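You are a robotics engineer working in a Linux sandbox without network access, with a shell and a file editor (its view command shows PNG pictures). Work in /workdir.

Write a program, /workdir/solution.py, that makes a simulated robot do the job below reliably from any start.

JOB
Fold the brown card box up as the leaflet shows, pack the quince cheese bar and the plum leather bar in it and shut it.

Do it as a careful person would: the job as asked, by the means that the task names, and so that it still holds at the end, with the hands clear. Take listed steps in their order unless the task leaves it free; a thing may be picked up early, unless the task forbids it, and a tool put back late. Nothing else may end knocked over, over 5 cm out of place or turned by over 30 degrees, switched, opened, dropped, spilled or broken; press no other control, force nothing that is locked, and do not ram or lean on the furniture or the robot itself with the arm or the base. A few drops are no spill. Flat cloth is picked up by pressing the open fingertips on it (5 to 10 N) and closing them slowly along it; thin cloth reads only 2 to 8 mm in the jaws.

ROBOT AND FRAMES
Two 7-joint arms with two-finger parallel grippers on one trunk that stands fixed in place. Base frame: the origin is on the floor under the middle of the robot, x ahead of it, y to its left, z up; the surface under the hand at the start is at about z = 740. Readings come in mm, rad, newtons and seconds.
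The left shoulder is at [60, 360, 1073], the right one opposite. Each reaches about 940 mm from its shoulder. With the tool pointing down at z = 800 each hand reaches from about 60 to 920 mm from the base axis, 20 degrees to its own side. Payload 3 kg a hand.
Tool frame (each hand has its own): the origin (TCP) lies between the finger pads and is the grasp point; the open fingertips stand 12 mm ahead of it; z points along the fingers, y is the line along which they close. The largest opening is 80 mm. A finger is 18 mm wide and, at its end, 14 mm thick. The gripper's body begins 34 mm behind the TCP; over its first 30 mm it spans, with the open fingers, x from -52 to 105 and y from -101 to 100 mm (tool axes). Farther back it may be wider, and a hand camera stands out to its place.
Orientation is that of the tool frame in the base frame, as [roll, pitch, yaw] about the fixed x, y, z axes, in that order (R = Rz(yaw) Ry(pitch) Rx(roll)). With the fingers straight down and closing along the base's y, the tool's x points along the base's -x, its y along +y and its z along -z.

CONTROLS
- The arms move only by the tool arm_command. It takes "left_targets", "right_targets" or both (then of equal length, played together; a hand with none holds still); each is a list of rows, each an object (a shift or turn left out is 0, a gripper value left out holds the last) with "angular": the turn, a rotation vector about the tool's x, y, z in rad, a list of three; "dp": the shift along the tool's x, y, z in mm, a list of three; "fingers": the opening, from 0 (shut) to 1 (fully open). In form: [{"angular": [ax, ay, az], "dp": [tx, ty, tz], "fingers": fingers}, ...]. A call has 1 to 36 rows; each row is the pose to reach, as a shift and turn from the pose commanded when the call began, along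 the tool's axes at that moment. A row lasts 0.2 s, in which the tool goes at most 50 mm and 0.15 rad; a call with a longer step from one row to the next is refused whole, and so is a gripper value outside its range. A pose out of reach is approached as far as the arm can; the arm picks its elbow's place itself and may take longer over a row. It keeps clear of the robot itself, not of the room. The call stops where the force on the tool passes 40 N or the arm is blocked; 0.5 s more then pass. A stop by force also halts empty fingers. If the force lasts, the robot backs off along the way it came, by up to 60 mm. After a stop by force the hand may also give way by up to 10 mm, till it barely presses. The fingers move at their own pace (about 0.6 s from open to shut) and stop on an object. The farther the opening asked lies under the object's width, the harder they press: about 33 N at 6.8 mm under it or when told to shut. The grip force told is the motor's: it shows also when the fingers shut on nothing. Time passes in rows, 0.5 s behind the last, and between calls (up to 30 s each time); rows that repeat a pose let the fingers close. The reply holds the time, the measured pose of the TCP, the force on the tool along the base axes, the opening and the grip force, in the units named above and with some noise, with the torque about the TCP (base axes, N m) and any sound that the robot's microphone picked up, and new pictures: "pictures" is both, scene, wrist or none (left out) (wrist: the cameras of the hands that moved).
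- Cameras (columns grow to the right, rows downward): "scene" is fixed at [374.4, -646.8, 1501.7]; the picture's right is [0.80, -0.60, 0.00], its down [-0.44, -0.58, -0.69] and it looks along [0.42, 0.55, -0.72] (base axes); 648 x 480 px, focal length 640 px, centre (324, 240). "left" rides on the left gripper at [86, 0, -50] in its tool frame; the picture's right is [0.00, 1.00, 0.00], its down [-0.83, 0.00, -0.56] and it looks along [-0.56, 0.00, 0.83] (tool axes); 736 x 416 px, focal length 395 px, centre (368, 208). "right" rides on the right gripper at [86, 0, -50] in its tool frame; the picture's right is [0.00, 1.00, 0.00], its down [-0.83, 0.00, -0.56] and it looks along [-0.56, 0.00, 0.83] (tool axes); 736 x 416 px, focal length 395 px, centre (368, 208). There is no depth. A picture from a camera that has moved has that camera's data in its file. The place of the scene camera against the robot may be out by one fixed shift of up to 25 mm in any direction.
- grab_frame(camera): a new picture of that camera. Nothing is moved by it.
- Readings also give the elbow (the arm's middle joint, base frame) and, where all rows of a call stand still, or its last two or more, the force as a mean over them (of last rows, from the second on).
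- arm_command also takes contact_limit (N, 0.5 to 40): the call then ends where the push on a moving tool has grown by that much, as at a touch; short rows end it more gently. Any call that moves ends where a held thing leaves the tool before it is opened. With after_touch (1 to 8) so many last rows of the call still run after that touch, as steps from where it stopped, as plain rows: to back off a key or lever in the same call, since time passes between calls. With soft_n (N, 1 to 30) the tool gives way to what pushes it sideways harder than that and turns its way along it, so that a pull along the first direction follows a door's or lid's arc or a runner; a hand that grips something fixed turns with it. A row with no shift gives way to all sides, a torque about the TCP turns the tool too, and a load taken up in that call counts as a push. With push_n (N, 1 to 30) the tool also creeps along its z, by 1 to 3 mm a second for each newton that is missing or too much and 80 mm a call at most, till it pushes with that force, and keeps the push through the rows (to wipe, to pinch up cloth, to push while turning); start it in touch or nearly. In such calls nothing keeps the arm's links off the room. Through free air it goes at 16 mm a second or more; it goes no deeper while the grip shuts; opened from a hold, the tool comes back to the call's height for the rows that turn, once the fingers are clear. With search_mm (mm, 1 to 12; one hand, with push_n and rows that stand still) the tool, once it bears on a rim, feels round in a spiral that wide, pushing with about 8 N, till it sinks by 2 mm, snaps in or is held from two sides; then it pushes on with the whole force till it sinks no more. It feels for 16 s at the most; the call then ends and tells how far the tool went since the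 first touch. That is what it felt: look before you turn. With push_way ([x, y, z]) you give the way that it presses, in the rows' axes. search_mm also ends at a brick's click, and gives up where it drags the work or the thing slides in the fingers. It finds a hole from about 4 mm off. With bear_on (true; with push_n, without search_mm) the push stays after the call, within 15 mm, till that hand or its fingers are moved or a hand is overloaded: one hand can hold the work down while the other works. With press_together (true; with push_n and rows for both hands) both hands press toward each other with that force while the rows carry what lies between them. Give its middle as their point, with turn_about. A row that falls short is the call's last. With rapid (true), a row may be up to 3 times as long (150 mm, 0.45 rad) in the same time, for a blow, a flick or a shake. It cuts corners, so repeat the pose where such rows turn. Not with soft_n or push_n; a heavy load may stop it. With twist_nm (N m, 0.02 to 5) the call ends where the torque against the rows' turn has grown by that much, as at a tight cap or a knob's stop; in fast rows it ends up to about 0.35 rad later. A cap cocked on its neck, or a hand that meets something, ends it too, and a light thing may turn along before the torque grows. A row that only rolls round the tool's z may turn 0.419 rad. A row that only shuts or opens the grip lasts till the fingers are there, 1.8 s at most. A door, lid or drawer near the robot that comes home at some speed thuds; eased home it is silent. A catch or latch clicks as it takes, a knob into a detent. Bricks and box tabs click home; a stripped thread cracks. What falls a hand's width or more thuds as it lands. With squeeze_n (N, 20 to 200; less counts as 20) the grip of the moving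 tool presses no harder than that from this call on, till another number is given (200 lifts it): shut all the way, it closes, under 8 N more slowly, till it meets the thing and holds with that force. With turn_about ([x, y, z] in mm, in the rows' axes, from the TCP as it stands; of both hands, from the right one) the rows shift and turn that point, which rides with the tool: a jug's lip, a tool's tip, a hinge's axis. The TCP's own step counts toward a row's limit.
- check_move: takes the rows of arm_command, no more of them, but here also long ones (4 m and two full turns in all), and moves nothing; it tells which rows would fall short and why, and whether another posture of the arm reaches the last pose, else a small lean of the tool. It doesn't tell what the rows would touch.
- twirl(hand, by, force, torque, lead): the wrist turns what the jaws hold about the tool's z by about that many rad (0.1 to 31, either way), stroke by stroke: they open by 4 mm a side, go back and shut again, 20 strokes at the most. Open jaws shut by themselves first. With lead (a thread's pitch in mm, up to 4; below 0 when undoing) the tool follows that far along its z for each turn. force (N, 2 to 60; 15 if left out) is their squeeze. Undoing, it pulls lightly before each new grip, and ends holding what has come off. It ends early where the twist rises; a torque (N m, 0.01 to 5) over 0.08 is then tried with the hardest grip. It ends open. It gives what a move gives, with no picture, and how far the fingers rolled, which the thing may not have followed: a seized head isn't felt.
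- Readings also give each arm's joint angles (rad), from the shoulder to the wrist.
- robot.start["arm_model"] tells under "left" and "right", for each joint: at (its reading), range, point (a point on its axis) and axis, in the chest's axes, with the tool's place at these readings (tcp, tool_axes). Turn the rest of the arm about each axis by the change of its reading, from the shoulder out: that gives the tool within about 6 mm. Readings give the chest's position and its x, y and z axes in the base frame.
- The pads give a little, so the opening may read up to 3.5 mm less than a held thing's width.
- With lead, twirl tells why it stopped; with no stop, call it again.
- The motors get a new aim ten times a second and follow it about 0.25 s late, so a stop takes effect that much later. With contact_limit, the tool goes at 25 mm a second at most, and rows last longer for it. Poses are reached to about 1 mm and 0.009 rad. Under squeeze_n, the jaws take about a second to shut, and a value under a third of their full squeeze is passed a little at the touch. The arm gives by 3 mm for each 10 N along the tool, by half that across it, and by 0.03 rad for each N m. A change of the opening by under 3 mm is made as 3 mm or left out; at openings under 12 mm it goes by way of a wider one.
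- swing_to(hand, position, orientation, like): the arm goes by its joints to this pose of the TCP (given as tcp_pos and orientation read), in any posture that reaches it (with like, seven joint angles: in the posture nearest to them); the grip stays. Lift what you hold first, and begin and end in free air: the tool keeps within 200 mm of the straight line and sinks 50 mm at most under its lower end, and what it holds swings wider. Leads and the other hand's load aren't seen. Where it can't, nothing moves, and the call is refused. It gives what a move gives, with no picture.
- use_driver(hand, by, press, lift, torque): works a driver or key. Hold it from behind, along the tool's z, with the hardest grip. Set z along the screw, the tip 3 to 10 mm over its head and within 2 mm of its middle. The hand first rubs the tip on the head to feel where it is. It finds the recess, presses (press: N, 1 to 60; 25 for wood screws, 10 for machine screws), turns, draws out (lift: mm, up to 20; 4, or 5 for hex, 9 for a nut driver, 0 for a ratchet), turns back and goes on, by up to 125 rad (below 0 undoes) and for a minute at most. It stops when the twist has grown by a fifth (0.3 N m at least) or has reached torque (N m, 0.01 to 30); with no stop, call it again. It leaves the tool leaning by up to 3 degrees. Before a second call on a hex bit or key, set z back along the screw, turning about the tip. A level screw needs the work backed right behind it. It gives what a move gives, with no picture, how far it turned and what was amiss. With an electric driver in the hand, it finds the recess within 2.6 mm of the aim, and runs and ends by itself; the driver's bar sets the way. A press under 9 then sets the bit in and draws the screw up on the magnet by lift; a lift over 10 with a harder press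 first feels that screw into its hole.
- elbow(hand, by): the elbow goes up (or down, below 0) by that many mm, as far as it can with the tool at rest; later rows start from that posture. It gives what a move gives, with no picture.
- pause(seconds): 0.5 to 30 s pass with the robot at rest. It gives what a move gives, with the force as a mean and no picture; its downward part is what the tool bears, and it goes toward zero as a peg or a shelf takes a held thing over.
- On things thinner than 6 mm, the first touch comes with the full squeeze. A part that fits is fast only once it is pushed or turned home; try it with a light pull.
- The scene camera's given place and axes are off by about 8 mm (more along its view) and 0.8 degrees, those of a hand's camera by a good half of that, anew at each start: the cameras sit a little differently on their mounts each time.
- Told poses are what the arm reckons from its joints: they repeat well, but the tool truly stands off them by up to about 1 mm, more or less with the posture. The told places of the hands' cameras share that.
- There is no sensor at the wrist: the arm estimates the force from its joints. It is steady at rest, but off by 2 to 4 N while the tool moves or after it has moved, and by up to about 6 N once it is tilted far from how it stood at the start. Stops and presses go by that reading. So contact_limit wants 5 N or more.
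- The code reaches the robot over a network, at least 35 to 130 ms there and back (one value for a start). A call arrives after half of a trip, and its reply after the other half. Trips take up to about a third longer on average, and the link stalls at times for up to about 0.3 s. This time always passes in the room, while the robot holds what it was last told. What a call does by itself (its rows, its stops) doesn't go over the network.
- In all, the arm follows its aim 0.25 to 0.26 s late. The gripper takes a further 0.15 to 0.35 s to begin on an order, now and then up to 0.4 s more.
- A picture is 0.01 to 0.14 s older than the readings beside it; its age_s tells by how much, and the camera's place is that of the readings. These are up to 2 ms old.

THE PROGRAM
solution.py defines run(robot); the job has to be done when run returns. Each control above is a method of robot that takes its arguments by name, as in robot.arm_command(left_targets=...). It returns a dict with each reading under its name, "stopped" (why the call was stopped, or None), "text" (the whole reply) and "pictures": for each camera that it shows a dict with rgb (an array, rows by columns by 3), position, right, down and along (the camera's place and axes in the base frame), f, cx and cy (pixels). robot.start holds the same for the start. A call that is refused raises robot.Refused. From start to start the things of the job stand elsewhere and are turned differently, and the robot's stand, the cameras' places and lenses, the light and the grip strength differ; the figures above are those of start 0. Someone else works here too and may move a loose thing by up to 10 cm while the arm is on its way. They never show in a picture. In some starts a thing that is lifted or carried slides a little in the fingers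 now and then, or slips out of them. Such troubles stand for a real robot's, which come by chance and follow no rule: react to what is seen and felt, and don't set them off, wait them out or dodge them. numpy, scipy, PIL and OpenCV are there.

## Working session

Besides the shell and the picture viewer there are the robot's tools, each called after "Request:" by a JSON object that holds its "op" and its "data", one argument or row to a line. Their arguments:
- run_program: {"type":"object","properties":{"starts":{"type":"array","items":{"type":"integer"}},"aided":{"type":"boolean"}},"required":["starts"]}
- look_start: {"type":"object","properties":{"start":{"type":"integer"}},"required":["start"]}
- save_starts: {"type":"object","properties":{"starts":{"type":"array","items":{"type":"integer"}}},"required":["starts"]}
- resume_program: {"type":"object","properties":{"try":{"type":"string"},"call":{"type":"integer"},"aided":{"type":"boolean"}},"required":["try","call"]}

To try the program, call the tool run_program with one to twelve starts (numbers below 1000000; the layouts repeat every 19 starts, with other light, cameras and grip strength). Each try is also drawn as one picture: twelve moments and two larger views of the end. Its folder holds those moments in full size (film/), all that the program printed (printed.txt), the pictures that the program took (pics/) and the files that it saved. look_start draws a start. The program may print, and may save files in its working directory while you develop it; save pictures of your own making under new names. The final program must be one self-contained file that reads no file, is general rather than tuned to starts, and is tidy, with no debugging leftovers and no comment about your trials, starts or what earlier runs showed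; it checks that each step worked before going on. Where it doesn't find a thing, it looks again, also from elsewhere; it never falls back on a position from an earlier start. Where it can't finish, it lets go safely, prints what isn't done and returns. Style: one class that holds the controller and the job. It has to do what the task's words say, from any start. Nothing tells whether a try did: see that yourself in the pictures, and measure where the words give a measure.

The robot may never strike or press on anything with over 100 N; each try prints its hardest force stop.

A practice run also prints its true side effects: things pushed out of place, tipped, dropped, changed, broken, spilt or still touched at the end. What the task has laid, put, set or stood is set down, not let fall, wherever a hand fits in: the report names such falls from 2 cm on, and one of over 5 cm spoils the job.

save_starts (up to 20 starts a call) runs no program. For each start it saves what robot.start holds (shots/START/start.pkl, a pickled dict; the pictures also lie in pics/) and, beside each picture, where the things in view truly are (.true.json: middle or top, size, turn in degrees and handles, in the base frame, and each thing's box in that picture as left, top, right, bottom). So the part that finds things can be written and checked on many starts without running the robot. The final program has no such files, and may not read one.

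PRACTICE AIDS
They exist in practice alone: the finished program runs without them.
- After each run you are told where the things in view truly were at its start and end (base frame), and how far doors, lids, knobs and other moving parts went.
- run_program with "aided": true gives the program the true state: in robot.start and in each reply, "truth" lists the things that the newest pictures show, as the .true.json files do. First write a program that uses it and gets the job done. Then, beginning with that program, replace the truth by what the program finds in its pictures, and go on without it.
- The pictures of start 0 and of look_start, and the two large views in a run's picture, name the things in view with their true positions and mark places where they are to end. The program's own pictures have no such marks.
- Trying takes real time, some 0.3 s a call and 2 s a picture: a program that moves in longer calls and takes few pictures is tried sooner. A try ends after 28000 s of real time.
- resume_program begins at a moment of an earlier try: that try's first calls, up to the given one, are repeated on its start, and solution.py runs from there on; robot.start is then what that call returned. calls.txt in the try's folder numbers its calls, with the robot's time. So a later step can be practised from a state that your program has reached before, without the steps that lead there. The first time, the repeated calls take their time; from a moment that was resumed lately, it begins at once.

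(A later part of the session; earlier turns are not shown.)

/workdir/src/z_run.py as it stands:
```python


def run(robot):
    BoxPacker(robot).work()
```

```bash
cd /workdir; ls; cat build.sh; wc -l src/*.py dev/hook.py; cat src/a_head.py src/b_move.py
```

```text
build.sh
dev
pics
runs
shots
solution.py
src
start0
#!/bin/sh
# build.sh final | dev [extra files]
cd /workdir
if [ "$1" = final ]; then cat src/[a-f]_*.py src/z_run.py > solution.py; else shift; cat src/[a-f]_*.py dev/hook.py "$@" > solution.py; fi
python3 -c "import ast;ast.parse(open('/workdir/solution.py').read())" && wc -l solution.py
  122 src/a_head.py
  138 src/b_move.py
  149 src/c_see.py
  140 src/d_find.py
  204 src/e_fold.py
  235 src/f_pack.py
    4 src/z_run.py
   80 dev/hook.py
 1072 total
"""Folds a roll-end mailer box from its flat blank, packs two fruit bars in it and shuts it.

Box frame: the origin lies under the middle of the box's bottom, y points to the front wall.
Lengths are in mm, angles in degrees. A pose is (TCP position, tool axes, opening or None).
"""
import math
import re

import cv2
import numpy as np
from scipy.optimize import least_squares
from scipy.spatial.transform import Rotation

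X, Y, Z = np.eye(3)
DOWN = np.diag([-1., 1., -1.])
TABLE = 740.
SIDE = {'left': 1, 'right': -1}
OTHER = {'left': 'right', 'right': 'left'}
BARS = ('quince cheese bar', 'plum leather bar')


def vec(*values):
    return np.array(values, float)


def unit(v):
    return v / np.linalg.norm(v)


def sin(angle):
    return math.sin(math.radians(angle))


def cos(angle):
    return math.cos(math.radians(angle))


def wrap(angle, period=360):
    return (angle + period / 2) % period - period / 2


def spin(axis, angle):
    return cv2.Rodrigues(axis * math.radians(angle))[0]


def axes(z, x):
    z = unit(z)
    x = unit(x - z * (x @ z))
    return np.column_stack([x, np.cross(z, x), z])


def blank():
    """The panels, parents first: (parent, point on the crease, way out from it, flat outline)."""
    def strip(parent, way, half):
        return parent, vec(0, half[0][1], 1.5), way * Y, half + [(-x, y) for x, y in half[::-1]]

    def flank(parent, s, half):
        return parent, vec(s * half[0][0], 0, 1.5), s * X, [(s * x, y) for x, y in half]

    panels = {
        'base': strip(None, 0, [(91.5, -86.5), (91.5, 86.5)]),
        'front': strip('base', 1, [(92.7, 86.5), (92.7, 134.6)]),
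        'top': strip('front', 1, [(88.3, 134.6), (88.3, 141.2)]),
        'inner': strip('top', 1, [(88, 141.2), (85.5, 186.3), (67, 186.3), (66, 190), (35, 190), (34, 186.3)]),
        'back': strip('base', -1, [(91, -86.5), (91, -134.7)]),
        'lid': strip('back', -1, [(87, -134.7), (87, -297.6)]),
        'flap': strip('lid', -1, [(82, -297.6), (70.5, -336.5)])}
    for s in (-1, 1):
        panels['side', s] = flank('base', s, [(91.5, -83.2), (139, -83.2), (139, 83.2), (91.5, 83.2)])
        panels['wing', s] = flank('lid', s, [(87, -141), (100, -145), (111, -154), (120, -167), (126.7, -184),
                                             (126.7, -275), (87, -290)])
        for e, tip in ((1, 141.5), (-1, 137.5)):
            outline = [(93.5, 83.2), (93.5, tip), (127.3, tip), (137.3, tip - 20), (137.3, 83.2)]
            panels['ear', s, e] = ('side', s), vec(0, e * 83.2, 1.5), e * Y, [(s * x, e * y) for x, y in outline]
    return panels


def rim_samples():
    """Points along all outlines: their panel's number, their flat place and their direction."""
    rows = []
    for number, (_, _, _, outline) in enumerate(PANELS.values()):
        corners = np.array(outline, float)
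        for a, b in zip(corners, np.roll(corners, -1, 0)):
            count = int(np.linalg.norm(b - a) / 5)
            rows += [(number, *(a + (b - a) * (k + .5) / count), 0, *unit(b - a), 0) for k in range(count)]
    rows = np.array(rows)
    return rows[:, 0].astype(int), rows[:, 1:4], rows[:, 4:]


PANELS = blank()
RIM_PANEL, RIM_POINT, RIM_WAY = rim_samples()


def unfold(box):
    """Turn and shift that take each flat panel to its place in the base frame."""
    placed = {'base': (spin(Z, box['yaw']), vec(box['x'], box['y'], TABLE))}
    for name, (parent, hinge, out, _) in PANELS.items():
        if parent:
            turn, shift = placed[parent]
            fold = spin(vec(out[1], -out[0], 0), box.get(name, 0))
            placed[name] = turn @ fold, shift + turn @ (hinge - fold @ hinge)
    return placed


def carried(box, numbers, points):
    """Where these flat points of these panels are in the base frame."""
    turns, shifts = map(np.array, zip(*unfold(box).values()))
    return np.einsum('nij,nj->ni', turns[numbers], points) + shifts[numbers]


def sample(image, pixels):
    pixels = pixels.astype(np.float32)
    return cv2.remap(image, pixels[..., 0], pixels[..., 1], cv2.INTER_LINEAR)


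class Hitch(Exception):
    """A move or a grip did not go as planned; the step is tried again."""


class Stuck(Exception):
    """The job cannot go on."""


class BoxPacker:
    def __init__(self, robot):
        self.robot, self.reply = robot, robot.start
        self.aim = {hand: self.measured(hand) for hand in SIDE}
        self.state = {}         # the box's x, y and yaw, its creases' angles, the cameras' mounting errors
        self.card_warmth = {hand: .11 for hand in SIDE}
        self.edge = self.table_end = None
        self.bars = {}          # x, y and yaw of each bar when it was last seen
        self.creased = set()

    # ------------------------------------------------------------------ moving

    def measured(self, hand):
        return (vec(*self.reply[hand + '_tcp_pos']),
                Rotation.from_euler('xyz', self.reply[hand + '_orientation']).as_matrix())

    def opening(self, hand):
        return self.reply[hand + '_opening']

    def wait(self, seconds):
        self.reply = self.robot.pause(seconds=seconds)

    def move(self, hand, *poses, stride=45, **options):
        """Takes the hand through these poses in straight lines."""
        rows, (start, start_turn) = [], self.aim[hand]
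        for position, turn, opening in poses:
            swing = Rotation.from_matrix(start_turn.T @ turn).as_rotvec()
            count = math.ceil(max(np.linalg.norm(position - start) / stride, np.linalg.norm(swing) / .145, 1))
            rows += [(start + (position - start) * k / count,
                      start_turn @ Rotation.from_rotvec(swing * k / count).as_matrix(), opening)
                     for k in range(1, count + 1)]
            start, start_turn = position, turn
        while rows:
            rows = rows[self.send(hand, rows[:36], options):]
        if np.linalg.norm(self.measured(hand)[0] - start) > 12:
            self.aim[hand] = self.measured(hand)
            raise Hitch(f'the {hand} hand fell short')

    def send(self, hand, rows, options):
        """One call of the arm; tells how many of the rows are done."""
        start, start_turn = self.aim[hand]
        targets = [{'dp': (start_turn.T @ (position - start)).tolist(),
                    'angular': Rotation.from_matrix(start_turn.T @ turn).as_rotvec().tolist(),
                    **({} if opening is None else {'fingers': min(max(opening / 80, 0), 1)})}
                   for position, turn, opening in rows]
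        try:
            self.reply = self.robot.arm_command(**{hand + '_targets': targets}, **options)
        except self.robot.Refused as refusal:
            raise Hitch(f'a move of the {hand} hand was refused: {refusal}')
        stopped = self.reply['stopped']
        if not stopped:
            self.aim[hand] = rows[-1][:2]
            return len(rows)
        self.aim[hand] = self.measured(hand)
        row = re.search(r'row (\d+)', stopped)
        if row and 'left the tool' in stopped and 'squeeze_n' not in options:
            return int(row[1]) - 1
        raise Hitch(f'the {hand} hand was stopped: {stopped}')

    @staticmethod
    def lean_and_heading(hand, turn):
        """Splits a tool orientation; the heading is counted within the range of that hand's wrist."""
        axis = np.cross(-Z, turn[:, 2])
        size = np.linalg.norm(axis)
        lean = axis / max(size, 1e-9) * math.atan2(size, -turn[2, 2])
        x = Rotation.from_rotvec(-lean).apply(turn[:, 0])
        middle = -65 * SIDE[hand]
        return lean, wrap(math.degrees(math.atan2(-x[1], -x[0])) - middle) + middle

    def over(self, hand, pose, clear):
        """The way to a pose: up to that height over the table, across, and down."""
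        (start, start_turn), (end, end_turn, opening) = self.aim[hand], pose
        start, end = (vec(*p[:2], max(p[2], TABLE + clear)) for p in (start, end))
        (lean, heading), (end_lean, end_heading) = (self.lean_and_heading(hand, t) for t in (start_turn, end_turn))
        swing = np.linalg.norm(end_lean - lean) + math.radians(abs(end_heading - heading))
        count = math.ceil(max(np.linalg.norm(end - start) / 44, swing / .14, 1))
        way = [(start, start_turn, None)]
        for t in np.linspace(0, 1, count + 1)[1:]:
            turn = Rotation.from_rotvec(lean + (end_lean - lean) * t).as_matrix()
            way.append((start + (end - start) * t, turn @ spin(Z, heading + (end_heading - heading) * t) @ DOWN, opening))
        return way + [pose]

    def hover(self, hand, position, camera_side):
        """Brings the open hand to rest, pointing down, high over the table."""
        pose = position, axes(-Z, camera_side), 80
        here, turn = self.aim[hand]
        if np.linalg.norm(here - position) > 12 or abs(turn - pose[1]).max() > .06 or self.opening(hand) < 78:
            self.move(hand, *self.over(hand, pose, 170), pose)
            self.aim[hand] = self.measured(hand)

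    def rest(self, hand):
        self.hover(hand, vec(540, 420 * SIDE[hand], TABLE + 260), Y * SIDE[hand])

    def raised(self, hand, by, opening=None):
        position, turn = self.aim[hand]
        return position + Z * by, turn, opening

    def withdraw(self):
        """Both hands let go and draw back along their fingers."""
        for hand in SIDE:
            position, turn = self.aim[hand]
            if position[2] < TABLE + 220:
                try:
                    opened = position, turn, max(self.opening(hand) + 6, 40)
                    self.move(hand, opened, opened, opened, (position - 60 * turn[:, 2], turn, None))
                except Hitch as trouble:
                    print('While letting go,', trouble)

    def pinch(self, hand, pose):
        """Shuts the fingers at this pose and makes sure that they hold card."""
        self.move(hand, (*pose[:2], 0), squeeze_n=200)
        self.check_pinch(hand)

    def check_pinch(self, hand):
        if not 1 < self.opening(hand) < 6:
            raise Hitch(f'the {hand} hand has no hold of the card')

    @staticmethod
    def reach(hand, point):
        """The level line from that hand's shoulder to a point."""
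        return vec(point[0] - 60, point[1] - 360 * SIDE[hand], 0)

    # ------------------------------------------------------------------ poses on the box

    def at(self, point, fingers, camera_side, opening=None, panel='base', angles=None):
        """The pose with the fingertips at a point of a panel, all given as on the flat blank."""
        turn, shift = unfold({key: self.state[key] for key in ('x', 'y', 'yaw')} | (angles or {}))[panel]
        tool = turn @ axes(fingers, camera_side)
        return shift + turn @ vec(*point) - 12 * tool[:, 2], tool, opening

    def own_end(self, hand):
        """1 if the box's front is on that hand's side, -1 if its lid is."""
        return SIDE[hand] * (1 if cos(self.state['yaw']) > 0 else -1)

    def near_side(self):
        """The sign of the box's x on the side next to the robot."""
        return -self.own_end('left')
```

```bash
cd /workdir; cat src/c_see.py src/d_find.py
```

```text
    # ------------------------------------------------------------------ seeing

    def picture(self, hand):
        self.reply = self.robot.grab_frame(camera=hand)
        return self.prepared(hand, self.reply['pictures'][hand])

    def prepared(self, hand, shot):
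        """A picture with its warmth (red against blue) and the part that no gripper hides."""
        rgb = cv2.GaussianBlur(np.asarray(shot['rgb'], np.float32), (0, 0), .7)
        view = dict(shot, hand=hand, rgb=rgb, warmth=(rgb[..., 0] - rgb[..., 2]) / (rgb.sum(2) + 25))
        rows, columns = np.indices(rgb.shape[:2])
        aside, opening = abs(columns - shot['cx']), self.reply[hand + '_opening']
        seen = (rows < 300) | (aside < 1.7 * opening - 30) | (aside > 2 * opening + 80 + (rows - 300))
        seen = seen.astype(np.float32)
        position, turn = self.measured(OTHER[hand])
        parts = [(0, 0, -10, 12), (0, 40, -15, 22), (0, -40, -15, 22), (86, 0, -55, 32), (45, 0, -80, 32)]
        parts += [(0, y, -70, 48) for y in (-70, -35, 0, 35, 70)] + [(0, 0, -z, 70) for z in (140, 200, 260)]
        for *centre, radius in parts:
            pixel, depth = self.project(view, position + turn @ centre, depth=True)
            if depth > radius:
                cv2.circle(seen, tuple(map(int, pixel)), int(shot['f'] * radius / depth), 0, -1)
        view['seen'] = seen
        return view

    def camera(self, view, state=None):
        """Place and axes of a view's camera, corrected for how it really sits on its hand."""
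        told = np.column_stack([view['right'], view['down'], view['along']])
        mount = vec(*[(state or self.state).get((view['hand'], k), 0) for k in range(6)])
        return view['position'] + told @ mount[:3], told @ spin(mount[3:], 1)

    def project(self, view, points, state=None, depth=False):
        position, turn = self.camera(view, state)
        local = (points - position) @ turn
        pixels = view['f'] * local[..., :2] / np.maximum(local[..., 2:], 20) + (view['cx'] - .5, view['cy'] - .5)
        return (pixels, local[..., 2]) if depth else pixels

    def on_level(self, view, pixels, height):
        """The points at this height over the table that these pixels show."""
        position, turn = self.camera(view)
        flat = (np.asarray(pixels, float) - (view['cx'] - .5, view['cy'] - .5)) / view['f']
        rays = np.concatenate([flat, np.ones_like(flat[..., :1])], -1) @ turn.T
        return position + rays * (TABLE + height - position[2]) / rays[..., 2:]

    def from_above(self, view, image, xs, ys, height):
        """The image redrawn on a level grid."""
        grid = np.stack(np.meshgrid(xs, ys, [TABLE + height], indexing='ij'), -1)[:, :, 0]
        return sample(image, self.project(view, grid))

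    def card(self, view):
        """From 0 where there is no card to 1 where there is."""
        return np.clip((view['warmth'] - self.card_warmth[view['hand']]) / .05 + 1.7, 0, 1).astype(np.float32)

    def faces(self, state):
        """The outlines of the card's lower face, its middle and its upper face."""
        return [np.c_[PANELS[name][3], np.full(len(PANELS[name][3]), z)] @ turn.T + shift
                for name, (turn, shift) in unfold(state).items() for z in (0, 1.5, 3)]

    def silhouette(self, view, state):
        mask = np.zeros(view['seen'].shape, np.float32)
        faces = self.faces(state)
        pixels = np.round(16 * self.project(view, np.concatenate(faces), state)).astype(np.int32)
        for face in np.split(pixels, np.cumsum([len(face) for face in faces])[:-1]):
            cv2.fillPoly(mask, [face], 1, shift=4)
        return mask

    def contour(self, view, state):
        """The rim samples that lie on the silhouette: panel numbers, flat points, outward normals."""
        mask = self.silhouette(view, state)
        low, high, ahead = (self.project(view, carried(state, RIM_PANEL, RIM_POINT + step), state)
                            for step in (0, 3 * Z, RIM_WAY))
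        along = ahead - low
        length = np.linalg.norm(along, axis=1, keepdims=True)
        found = []
        for sign in (-1, 1):
            normal = sign * along[:, ::-1] * (1, -1) / np.maximum(length, 1e-6)
            upper = (((high - low) * normal).sum(1) > 0)[:, None]
            line = np.where(upper, high, low)[:, None] + normal[:, None] * vec(2, 4, 6, -4)[:, None]
            keep = (sample(mask, line[:, :3]).max(1) < .3) & (sample(view['seen'], line).min(1) > .99)
            keep &= length[:, 0] > .25
            found.append((RIM_PANEL[keep], (RIM_POINT + upper * 3 * Z)[keep], normal[keep]))
        return [np.concatenate(part) for part in zip(*found)]

    def edge_offsets(self, view, pixels, normals, reach):
        """How far out from each pixel the card ends; nan where it does not within reach."""
        steps = np.arange(-reach - 3, reach + 4)
        line = pixels[:, None] + normals[:, None] * steps[:, None]
        card, seen = sample(self.card(view), line), sample(view['seen'], line)
        drop = card[:, :-6] + card[:, 1:-5] + card[:, 2:-4] - card[:, 4:-2] - card[:, 5:-1] - card[:, 6:]
        drop *= (seen[:, :-6] > .99) & (seen[:, 6:] > .99)
        best = (drop * (1 - .5 * (steps[3:-3] / (reach + 1)) ** 2)).argmax(1)
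        rows = np.arange(len(best))
        near = card[rows[:, None], best[:, None] + np.arange(1, 6)]
        return np.where(drop[rows, best] > 1.8, steps[best + 3] + near.sum(1) - 2.5, np.nan)

    def fit(self, views, state, spread, reaches=(16, 10, 6, 4, 3, 3)):
        """Draws the model's silhouette onto the card's edges; gives it with the share that fits.

        spread names the values that may change, each with how far it is likely to be off.
        """
        start, state, share = state, dict(state), 0
        prior = np.diag(1 / vec(*spread.values()) ** 2)
        for reach in reaches:
            slopes, offsets = [], []
            for view in views:
                numbers, points, normals = self.contour(view, state)
                if len(numbers) < 25:
                    return state, 0
                trials = [state] + [{**state, key: state.get(key, 0) + .1} for key in spread]
                pixels, *nudged = [self.project(view, carried(t, numbers, points), t) for t in trials]
                slopes.append(np.column_stack([((p - pixels) * normals).sum(1) / .1 for p in nudged]))
                offsets.append(self.edge_offsets(view, pixels, normals, reach))
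            slopes, offsets = np.concatenate(slopes), np.concatenate(offsets)
            found = np.isfinite(offsets)
            slopes, offsets = slopes[found], offsets[found]
            drift = vec(*[state.get(key, 0) - start.get(key, 0) for key in spread])
            change = np.zeros(len(spread))
            for scale in (reach, reach / 2, reach / 4):
                weights = .3 / (1 + ((offsets - slopes @ change) / scale) ** 2) ** 2
                change = np.linalg.solve((slopes.T * weights) @ slopes + prior,
                                         (slopes.T * weights) @ offsets - prior @ drift)
            state.update({key: state.get(key, 0) + step for key, step in zip(spread, change)})
            share = (abs(offsets - slopes @ change) < 1.5).sum() / len(found)
        return state, share

    def search(self, view, state):
        """The place and turn at which the box, folded as it is, covers the most card in the view."""
        cell, half = 4, 90
        xs, ys = np.arange(0, 1500, cell), np.arange(-1000, 800, cell)
        votes = self.from_above(view, (2 * self.card(view) - 1) * view['seen'], xs, ys, 3)
        votes[xs > 1100] = 0
        eye = self.camera(view)[0]
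        best = -np.inf, state
        for yaw in range(0, 360, 3):
            shape = np.zeros((2 * half + 1, 2 * half + 1), np.float32)
            for face in self.faces({**state, 'yaw': yaw})[2::3]:
                level = eye + (face - eye) * (TABLE + 3 - eye[2]) / np.minimum(face[:, 2:] - eye[2], -50)
                corners = (level[:, 1::-1] - (state['y'], state['x'])) / cell + half
                cv2.fillPoly(shape, [np.round(corners).astype(np.int32)], 1)
            _, score, _, (column, row) = cv2.minMaxLoc(cv2.matchTemplate(votes, shape, cv2.TM_CCORR))
            if score > best[0]:
                best = score, {**state, 'x': float(xs[row + half]), 'y': float(ys[column + half]), 'yaw': yaw}
        return best[1]

    def sweep(self, view, state, name, angles):
        """The state with the one of these angles of a crease that covers the most card."""
        votes = (2 * self.card(view) - 1) * view['seen']
        return max(({**state, name: angle} for angle in angles),
                   key=lambda trial: float((self.silhouette(view, trial) * votes).sum()))

    def locate(self, view, loose):
        """The state that fits the view best, with the share of the outline that fits.

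        loose names the creases whose angles are open, each with its least and greatest angle.
        """
        def settle(state):
            spread = {'x': 8, 'y': 8, 'yaw': 3} | {name: 1.5 for name in PANELS if state.get(name, 0) > 5}
            state = self.fit([view], state, spread | dict.fromkeys(loose, 1.5), (16, 10, 6))[0]
            for name, (least, most) in loose.items():
                state = self.sweep(view, state, name, np.arange(least, most + 1, 3.))
            return self.fit([view], state, spread | dict.fromkeys(loose, 8), (8, 5, 4, 3, 3))

        found = settle(self.state)
        if found[1] < .8:
            found = max(found, settle(self.search(view, self.state)), key=lambda pair: pair[1])
        return found

    def look(self, hand, back, loose=None, across=0, height=230):
        """Finds the box with the camera standing `back` from its middle, on that hand's side."""
        for _ in range(6):
            own = self.own_end(hand)
            position, turn, _ = self.at((across, own * (back - 86), height - 12), -Z, own * Y)
            line = self.reach(hand, position)
            self.hover(hand, position - unit(line) * max(0, np.linalg.norm(line) - 770), turn[:, 0])
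            view = self.picture(hand)
            state, share = self.locate(view, loose or {})
            moved = math.hypot(state['x'] - self.state['x'], state['y'] - self.state['y'])
            moved += 3 * abs(wrap(state['yaw'] - self.state['yaw']))
            if share > .65:
                self.state = state
                if moved < 30:
                    return view
            else:
                height, back = min(height + 60, 380), back + 50
        raise Stuck('the box cannot be made out')

    def ear_angle(self, view, ear):
        """An ear stands against other card, so its angle is read from the shading at its cut rim."""
        grey = np.log(view['rgb'].sum(2) + 25)
        rim = RIM_PANEL == list(PANELS).index(ear)
        rim &= (abs(RIM_POINT[:, 0]) > 100) & (abs(RIM_POINT[:, 1]) > 95)

        def contrast(angle):
            pixels, ahead = (self.project(view, carried(self.state | {ear: angle}, RIM_PANEL[rim],
                                                        RIM_POINT[rim] + 1.5 * Z + step)) for step in (0, RIM_WAY[rim]))
            along = (ahead - pixels) / np.linalg.norm(ahead - pixels, axis=1, keepdims=True)
            line = pixels[:, None] + (along[:, ::-1] * (1, -1))[:, None] * np.arange(-4, 5)[:, None]
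            steps = abs(np.diff(sample(grey, line), axis=1)).sum(1)
            return np.sqrt(steps * sample(view['seen'], line).min(1)).mean()

        return max(np.arange(0, 120.), key=contrast)

    def survey(self):
        """Finds the flat blank and the table's edges; the blank's views also calibrate both cameras."""
        self.rest('left')
        self.hover('right', vec(540, -280, TABLE + 330), -X)
        views = [self.picture('right')]
        middle = self.on_level(views[0], (views[0]['cx'], views[0]['cy']), 0)
        self.state = self.search(views[0], {'x': middle[0], 'y': middle[1]})
        y = min(max(self.state['y'], -350), -80)
        for hand, position, side in (('right', (670, y + 130), Y), ('right', (670, y - 250), -Y),
                                     ('left', (660, y + 190), Y), ('left', (560, y + 170), -X)):
            if hand == 'left':
                self.rest('right')
            self.hover(hand, vec(*position, TABLE + 290), side)
            views.append(self.picture(hand))
        spread = {'x': 20, 'y': 20, 'yaw': 5} | {(hand, k): 4 if k < 3 else .5 for hand in SIDE for k in range(6)}
        state = self.fit(views, self.state, spread, (24, 20, 16, 10, 6))[0]
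        for hand in SIDE:
            self.card_warmth[hand] = np.median(np.concatenate(
                [view['warmth'][self.silhouette(view, state) * view['seen'] > 0] for view in views if view['hand'] == hand]))
        self.state = self.fit(views, state, spread, (10, 6, 4, 3, 3))[0]
        if min(self.fit([view], self.state, {'x': 1e-3}, (3,))[1] for view in views) < .7:
            raise Hitch('the views of the blank do not agree')
        self.hover('left', vec(580, 230, TABLE + 330), -X)
        views.append(self.picture('left'))
        self.edge = self.table_edge(views[1:4], np.arange(700, 400., -1), np.arange(-600, 200., 4), 0)
        self.table_end = self.table_edge(views[-1:], np.arange(self.edge + 20, self.edge + 330, 4), np.arange(250, 650.), 1)
        for name in BARS:
            sightings = [bar for view in views if (bar := self.spot_bar(view, name))]
            if sightings:
                self.bars[name] = min(sightings, key=lambda bar: bar['misfit'])

    def table_edge(self, views, xs, ys, axis):
        """Where the blue top ends, going along the grid's xs (axis 0) or ys (axis 1)."""
        votes = 0
        for view in views:
            clear = view['seen'] * (1 - cv2.dilate(self.silhouette(view, self.state), np.ones((9, 9))))
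            blue = (view['warmth'] < self.card_warmth[view['hand']] - .165).astype(np.float32)
            clear, blue = (np.moveaxis(self.from_above(view, image, xs, ys, 0), axis, 0) for image in (clear, blue))
            votes = votes + (clear[:-8] * clear[8:] * blue[:-8] * (1 - blue[8:])).sum(1)
        return float((xs, ys)[axis][4 + np.convolve(votes, np.ones(7), 'same').argmax()])

    def spot_bar(self, view, name):
        """Fits a bar's outline to the patch of its colour; misfit tells how well, in pixels."""
        red, green, blue = np.moveaxis(view['rgb'], 2, 0)
        if name == BARS[0]:
            colour = (view['warmth'] > self.card_warmth[view['hand']] + .055) & (green > .68 * red)
        else:
            colour = (red + blue) / 2 - green > .05 * (red + green + blue + 25)
        colour = cv2.morphologyEx((colour & (view['seen'] > 0)).astype(np.uint8), cv2.MORPH_OPEN, np.ones((3, 3)))
        colour = cv2.morphologyEx(colour, cv2.MORPH_CLOSE, np.ones((7, 7)))
        ways = vec(*[(cos(a), sin(a)) for a in range(0, 360, 5)])
        corners = vec(*[(x, y, z) for x in (-54, 54) for y in (-23, 23) for z in (1.5, 18.5)])
        found = []
        for outline in cv2.findContours(colour, cv2.RETR_EXTERNAL, cv2.CHAIN_APPROX_NONE)[0]:
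            hull = cv2.convexHull(outline)[:, 0]
            (x, y), size, yaw = cv2.minAreaRect(self.on_level(view, hull, 12)[:, :2].astype(np.float32))
            if not (1500 < size[0] * size[1] < 14000 and self.edge < x < self.edge + 520 and y < self.table_end):
                continue

            def misses(bar):
                pixels = self.project(view, corners @ spin(Z, bar[2]).T + vec(bar[0], bar[1], TABLE + 1))
                return (pixels @ ways.T).max(0) - (hull @ ways.T).max(0) - .5

            result = least_squares(misses, (x, y, yaw + 90 * (size[1] > size[0])), loss='soft_l1')
            found.append(dict(zip(('x', 'y', 'yaw'), result.x), misfit=result.fun.std()))
        return min(found, key=lambda bar: bar['misfit'], default=None)

    def find_bar(self, name):
        """Looks at a bar from close by, searching the table where it is not at its last place."""
        places = [(self.edge + dx, y) for y in (250, 50, -150) for dx in (100, 300)]
        for _ in range(10):
            last = self.bars.pop(name, None)
            if not last and not places:
                break
            target = vec(*((last['x'], last['y']) if last else places.pop(0)), 0)
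            hand = 'left' if np.linalg.norm(self.reach('left', target)) < 900 else 'right'
            line = self.reach(hand, target)
            if SIDE[hand] * (target[1] - self.aim[OTHER[hand]][0][1]) < 280:
                self.rest(OTHER[hand])
            back = max(50 if last else 90, np.linalg.norm(line) - 750)
            self.hover(hand, target - unit(line) * back + Z * (TABLE + (210 if last else 320)), -line)
            bar = self.spot_bar(self.picture(hand), name)
            if bar:
                self.bars[name] = bar
                if math.dist(target[:2], (bar['x'], bar['y'])) < (50 if bar['misfit'] < 2.5 else 15):
                    return bar
        raise Stuck(f'the {name} cannot be found')
```

```bash
cd /workdir; cat src/e_fold.py
```

```text
    # ------------------------------------------------------------------ placing the box

    def is_at(self, inset, y, yaw, slack):
        return (abs(self.state['x'] - self.edge - inset) < slack and abs(self.state['y'] - y) < 25
                and abs(wrap(self.state['yaw'] - yaw)) < slack / 2)

    def bring(self, hand, inset, y, yaw, _):
        """Takes the box to this distance from the table's edge, this y and this yaw (0 or -180)."""
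        goal = {'x': self.edge + inset, 'y': y, 'yaw': yaw}
        standing = [s for s in (self.near_side(), -self.near_side()) if self.state.get(('side', s), 0) > 40]
        if standing:
            self.carry(hand, standing, goal)
        else:
            self.drag(hand, goal)
        self.state.update(goal)

    def drag(self, hand, goal):
        """Slides the flat blank under the open fingertips, farther than needed as they slip."""
        start, turn, _ = self.at((0, -30, -5), -Z, self.own_end(hand) * Y)
        end = start + (vec(goal['x'], goal['y'] - 30, start[2]) - start) / .87
        end_turn = spin(Z, wrap(goal['yaw'] - self.state['yaw']) / .85) @ turn
        self.move(hand, *self.over(hand, (start + 14 * Z, turn, 80), 60))
        self.move(hand, (start, turn, None), (start, turn, None), stride=7)
        self.move(hand, (end, end_turn, None), stride=12)
        self.move(hand, self.raised(hand, 30))

    def carry(self, hand, standing, goal):
        """Slides the box by a side wall. In a half turn its short end passes on the far side."""
        turn = goal['yaw'] + 90 - wrap(self.state['yaw'] + 90)
        s, camera_side = standing[0], self.own_end(hand) * Y
        if abs(turn) > 50:
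            s, camera_side = min(standing), -Y
        wall = 'side', s
        angle = self.state[wall]

        def pose(opening, height=24, angle=angle):
            return self.at((s * (91.5 + height), -50, 1.5), -s * X, camera_side, opening, wall, {wall: angle})

        self.move(hand, *self.over(hand, pose(34, 75), 90), pose(34))
        self.pinch(hand, pose(0))
        grip, tool, _ = pose(0, angle=max(angle, min(angle + 7, 88)))
        pivot = self.at((0, -70, 0), -Z, Y)[0]
        self.state.update(goal)
        shift = self.at((0, -70, 0), -Z, Y)[0] - pivot
        way = [(grip, tool, 0)]
        for t in np.linspace(0, 1, 4 + int(abs(turn) / 8))[1:]:
            swung = spin(Z, turn * t)
            bulge = vec(-50, -35, 0) * abs(turn) / 180 * math.sqrt(abs(sin(180 * t))) + 2 * Z * (t < 1)
            way.append((pivot + shift * t + bulge + swung @ (grip - pivot), swung @ tool, 0))
        self.move(hand, *way, pose(0))
        self.move(hand, pose(34))
        self.move(hand, pose(34, 75))

    def hold(self, hand, y, top):
        """Presses the box onto the table at this y, where its card is that high."""
        self.look_unmoved(hand)
        above, pressing = (self.at((0, y, z), -Z, self.own_end(hand) * Y, 50) for z in (top + 6, top - 5))
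        self.move(hand, *self.over(hand, above, 110))
        self.move(hand, pressing, pressing, stride=6)

    def look_unmoved(self, hand, back=215):
        x, y, yaw = (self.state[key] for key in ('x', 'y', 'yaw'))
        view = self.look(hand, back)
        if math.hypot(self.state['x'] - x, self.state['y'] - y) > 8 or abs(wrap(self.state['yaw'] - yaw)) > 4:
            raise Hitch('the box has moved')
        return view

    # ------------------------------------------------------------------ folding

    def bend_up(self, hand, name, y, grip):
        """Takes a side or wing that overhangs the table's edge and bends it up."""
        _, hinge, out, _ = PANELS[name]

        def pose(angle, opening, radius=grip):
            return self.at(hinge + y * Y + out * radius, -out, self.own_end(hand) * Y, opening, name, {name: angle})

        self.move(hand, *self.over(hand, pose(90, 50, 90), 90), pose(55, 50, 75), pose(20, 50, 58), pose(20, 50))
        self.pinch(hand, pose(20, 0))
        self.move(hand, *[pose(angle, 0) for angle in np.linspace(20, 103, 11)[1:]])
        self.move(hand, pose(80, 0), pose(62, 0), pose(60, 40), pose(60, 40), pose(70, 60, 70))
        self.state[name] = 52

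    def press_over(self, hand, name, y, narrowest):
        """One finger pins the card while the other folds a bent side or wing far over, so that it stays up."""
        _, hinge, out, _ = PANELS[name]

        def fork(lean, opening, height=-8):
            span = 14 + opening / 2
            point = hinge + y * Y + out * (span * cos(lean) - 54) + Z * (1.5 + height + span * sin(lean))
            return self.at(point, out * sin(lean) - Z * cos(lean), self.own_end(hand) * Y, opening)

        closing = [fork(min(12 + 2.5 * k, 27), opening) for k, opening in enumerate(np.linspace(76, narrowest, 14))]
        self.move(hand, *self.over(hand, fork(10, 80, 55), 90), fork(10, 80, 3))
        self.move(hand, fork(10, 80, -2), fork(10, 80), fork(10, 80), *closing)
        self.wait(6)
        self.move(hand, *closing[-3:2:-2], fork(17, 68, 5), fork(10, 68, 60))
        self.state[name] = 81 if name[0] == 'side' else 93

    def open_ears(self, view, e):
        """The ears at that end that do not stand in yet."""
        ears = [('ear', s, e) for s in (self.near_side(), -self.near_side())]
        self.state.update({ear: self.ear_angle(view, ear) for ear in ears})
        return [ear for ear in ears if self.state[ear] < 78]

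    def fold_ears(self, hand, e):
        self.hold(OTHER[hand], -180 if e > 0 else 170, 3)
        for ear in self.open_ears(self.look_unmoved(hand), e):
            s, start = ear[1], self.state[ear]

            def pose(angle, opening, up=0):
                return self.at((s * (119.5 + up), e * 125, 1.5), -s * X, e * Y, opening, ear, {('side', s): 83, ear: angle})

            self.move(hand, *self.over(hand, pose(start, 40, 40), 90), pose(start, 40))
            self.pinch(hand, pose(start, 0))
            self.move(hand, *[pose(angle, 0) for angle in np.arange(147, start, -8)[::-1]])
            self.wait(3)
            self.move(hand, *[pose(angle, 0) for angle in range(138, 89, -8)], pose(90, 30), pose(90, 30, 45))
            self.state[ear] = 83
        self.move(OTHER[hand], self.raised(OTHER[hand], 60))

    def lift(self, hand, panel, crease, x, y, slant, highest, rest):
        """Takes a flat panel with the hand level, beside the table's edge, and swings it up about a crease."""
        s, e = self.near_side(), self.own_end(hand)
        fingers, camera_side = vec(-s * cos(slant), -e * sin(slant), 0), vec(-s * sin(slant), e * cos(slant), 0)
        tips = vec(s * x, y, 1.5)

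        def pose(angle, opening, out=0):
            return self.at(tips - fingers * out, fingers, camera_side, opening, panel, {crease: angle})

        way_in = [self.at(tips - fingers * out + up * Z, fingers * sin(tilt) - Z * cos(tilt), camera_side, 36)
                  for tilt, out, up in ((0, 30, 130), (35, 55, 90), (70, 50, 35))]
        self.move(hand, *self.over(hand, way_in[0], 130), *way_in[1:], pose(0, 36, 34), pose(0, 36))
        self.pinch(hand, pose(0, 0))
        self.move(hand, *[pose(angle, 0) for angle in np.arange(highest, 0, -8)[::-1]])
        self.check_pinch(hand)
        self.wait(2)
        self.move(hand, *[pose(angle, 0) for angle in np.arange(rest, highest, 8)[::-1]], pose(rest, 20))
        self.move(hand, pose(rest, 20, 40), *way_in[::-1])
        self.state[crease] = rest
        self.creased.add(crease)

    def crease_back(self):
        """Raises the back wall with the lid, and lays both flat again to work on the lid's parts."""
        self.hold('right', 83, 52)
        self.look_unmoved('left', 330)
        self.lift('left', 'lid', 'back', 112, -262, 40, 92, 0)
        self.move('right', self.raised('right', 60))

    def pin_sides(self, hand):
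        """Presses on the back ears and draws them together, which sets the sides upright."""
        def pose(z, opening):
            return self.at((0, -87, z), vec(0, sin(17), -cos(17)), -Y, opening)

        self.look_unmoved(hand)
        self.move(hand, *self.over(hand, pose(60, 80), 100))
        self.move(hand, pose(52, 80), pose(44, 80), stride=4)
        self.move(hand, pose(42, 74), pose(40, 68), pose(38, 63), pose(36, 60), pose(35, 60), pose(35, 60), stride=4)
        self.state.update({('side', s): 90 for s in (-1, 1)})

    def roll_front(self):
        """Pushes the front wall up, rolls it over the ears and squeezes it till its tabs click in."""
        hand = 'right'

        def jaws(corner, opening, lean, shut=False):
            """corner: y and z of the inner finger's pad corner."""
            y, z = corner + vec(cos(lean), -sin(lean)) * opening / 2
            return self.at((0, y, z), vec(0, -sin(lean), -cos(lean)), self.near_side() * X, 0 if shut else opening)

        def knuckle(corner):
            return jaws(corner + 14 * vec(cos(20), -sin(20)), 50, 20)

        def on_front(angle, radius=88):
            return knuckle(vec(86.5, 1.5) + radius * vec(cos(angle), sin(angle)) + 1.5 * vec(sin(angle), -cos(angle)))

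        def on_inner(angle, radius):
            top = min(.8 * angle, 90)
            corner = vec(86.5, 49.6) + 6.6 * vec(-sin(top), cos(top))
            corner += radius * vec(-sin(angle), cos(angle)) + 1.5 * vec(cos(angle), sin(angle))
            lean = np.interp(angle, (100, 150), (20, 0))
            return knuckle(corner) if angle <= 70 else jaws(corner, min(50, (88 - corner[0]) / cos(lean)), lean)

        def squeeze(lean, opening, z=14):
            return jaws(vec(88, z) - opening * vec(cos(lean), -sin(lean)), opening, lean, shut=True)

        self.pin_sides('left')
        self.look_unmoved(hand)
        start = max(self.state['front'], 22)
        self.move(hand, *self.over(hand, on_front(start - 3, 125), 120))
        self.move(hand, knuckle(vec(86.5 + 125 * cos(start), 85 * sin(start))),
                  *[on_front(angle) for angle in np.linspace(start, 90, 9)])
        for stage in (((10, 36), (20, 36), (30, 36), (45, 36), (60, 37), (70, 38), (80, 34), (90, 34)),
                      ((100, 35), (110, 37), (120, 39), (130, 42), (140, 44), (148, 44)), ((157, 40), (165, 38))):
            self.move(hand, *[on_inner(*point) for point in stage], stride=8)
        for lean, opening in ((0, 18), (4, 16), (8, 14), (12, 12), (6, 11), (0, 10)) * 2:
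            self.move(hand, squeeze(lean, opening))
            if lean == 0 and self.opening(hand) < 10.5:
                break
        self.move(hand, squeeze(0, 10, 10))
        self.move(hand, (*squeeze(0, 10)[:2], 40))
        self.move(hand, self.raised(hand, 120))
        self.move('left', self.raised('left', 60))
        self.state.update(front=90, top=85, inner=95)
        self.state.update({('ear', s, 1): 90 for s in (-1, 1)})
```

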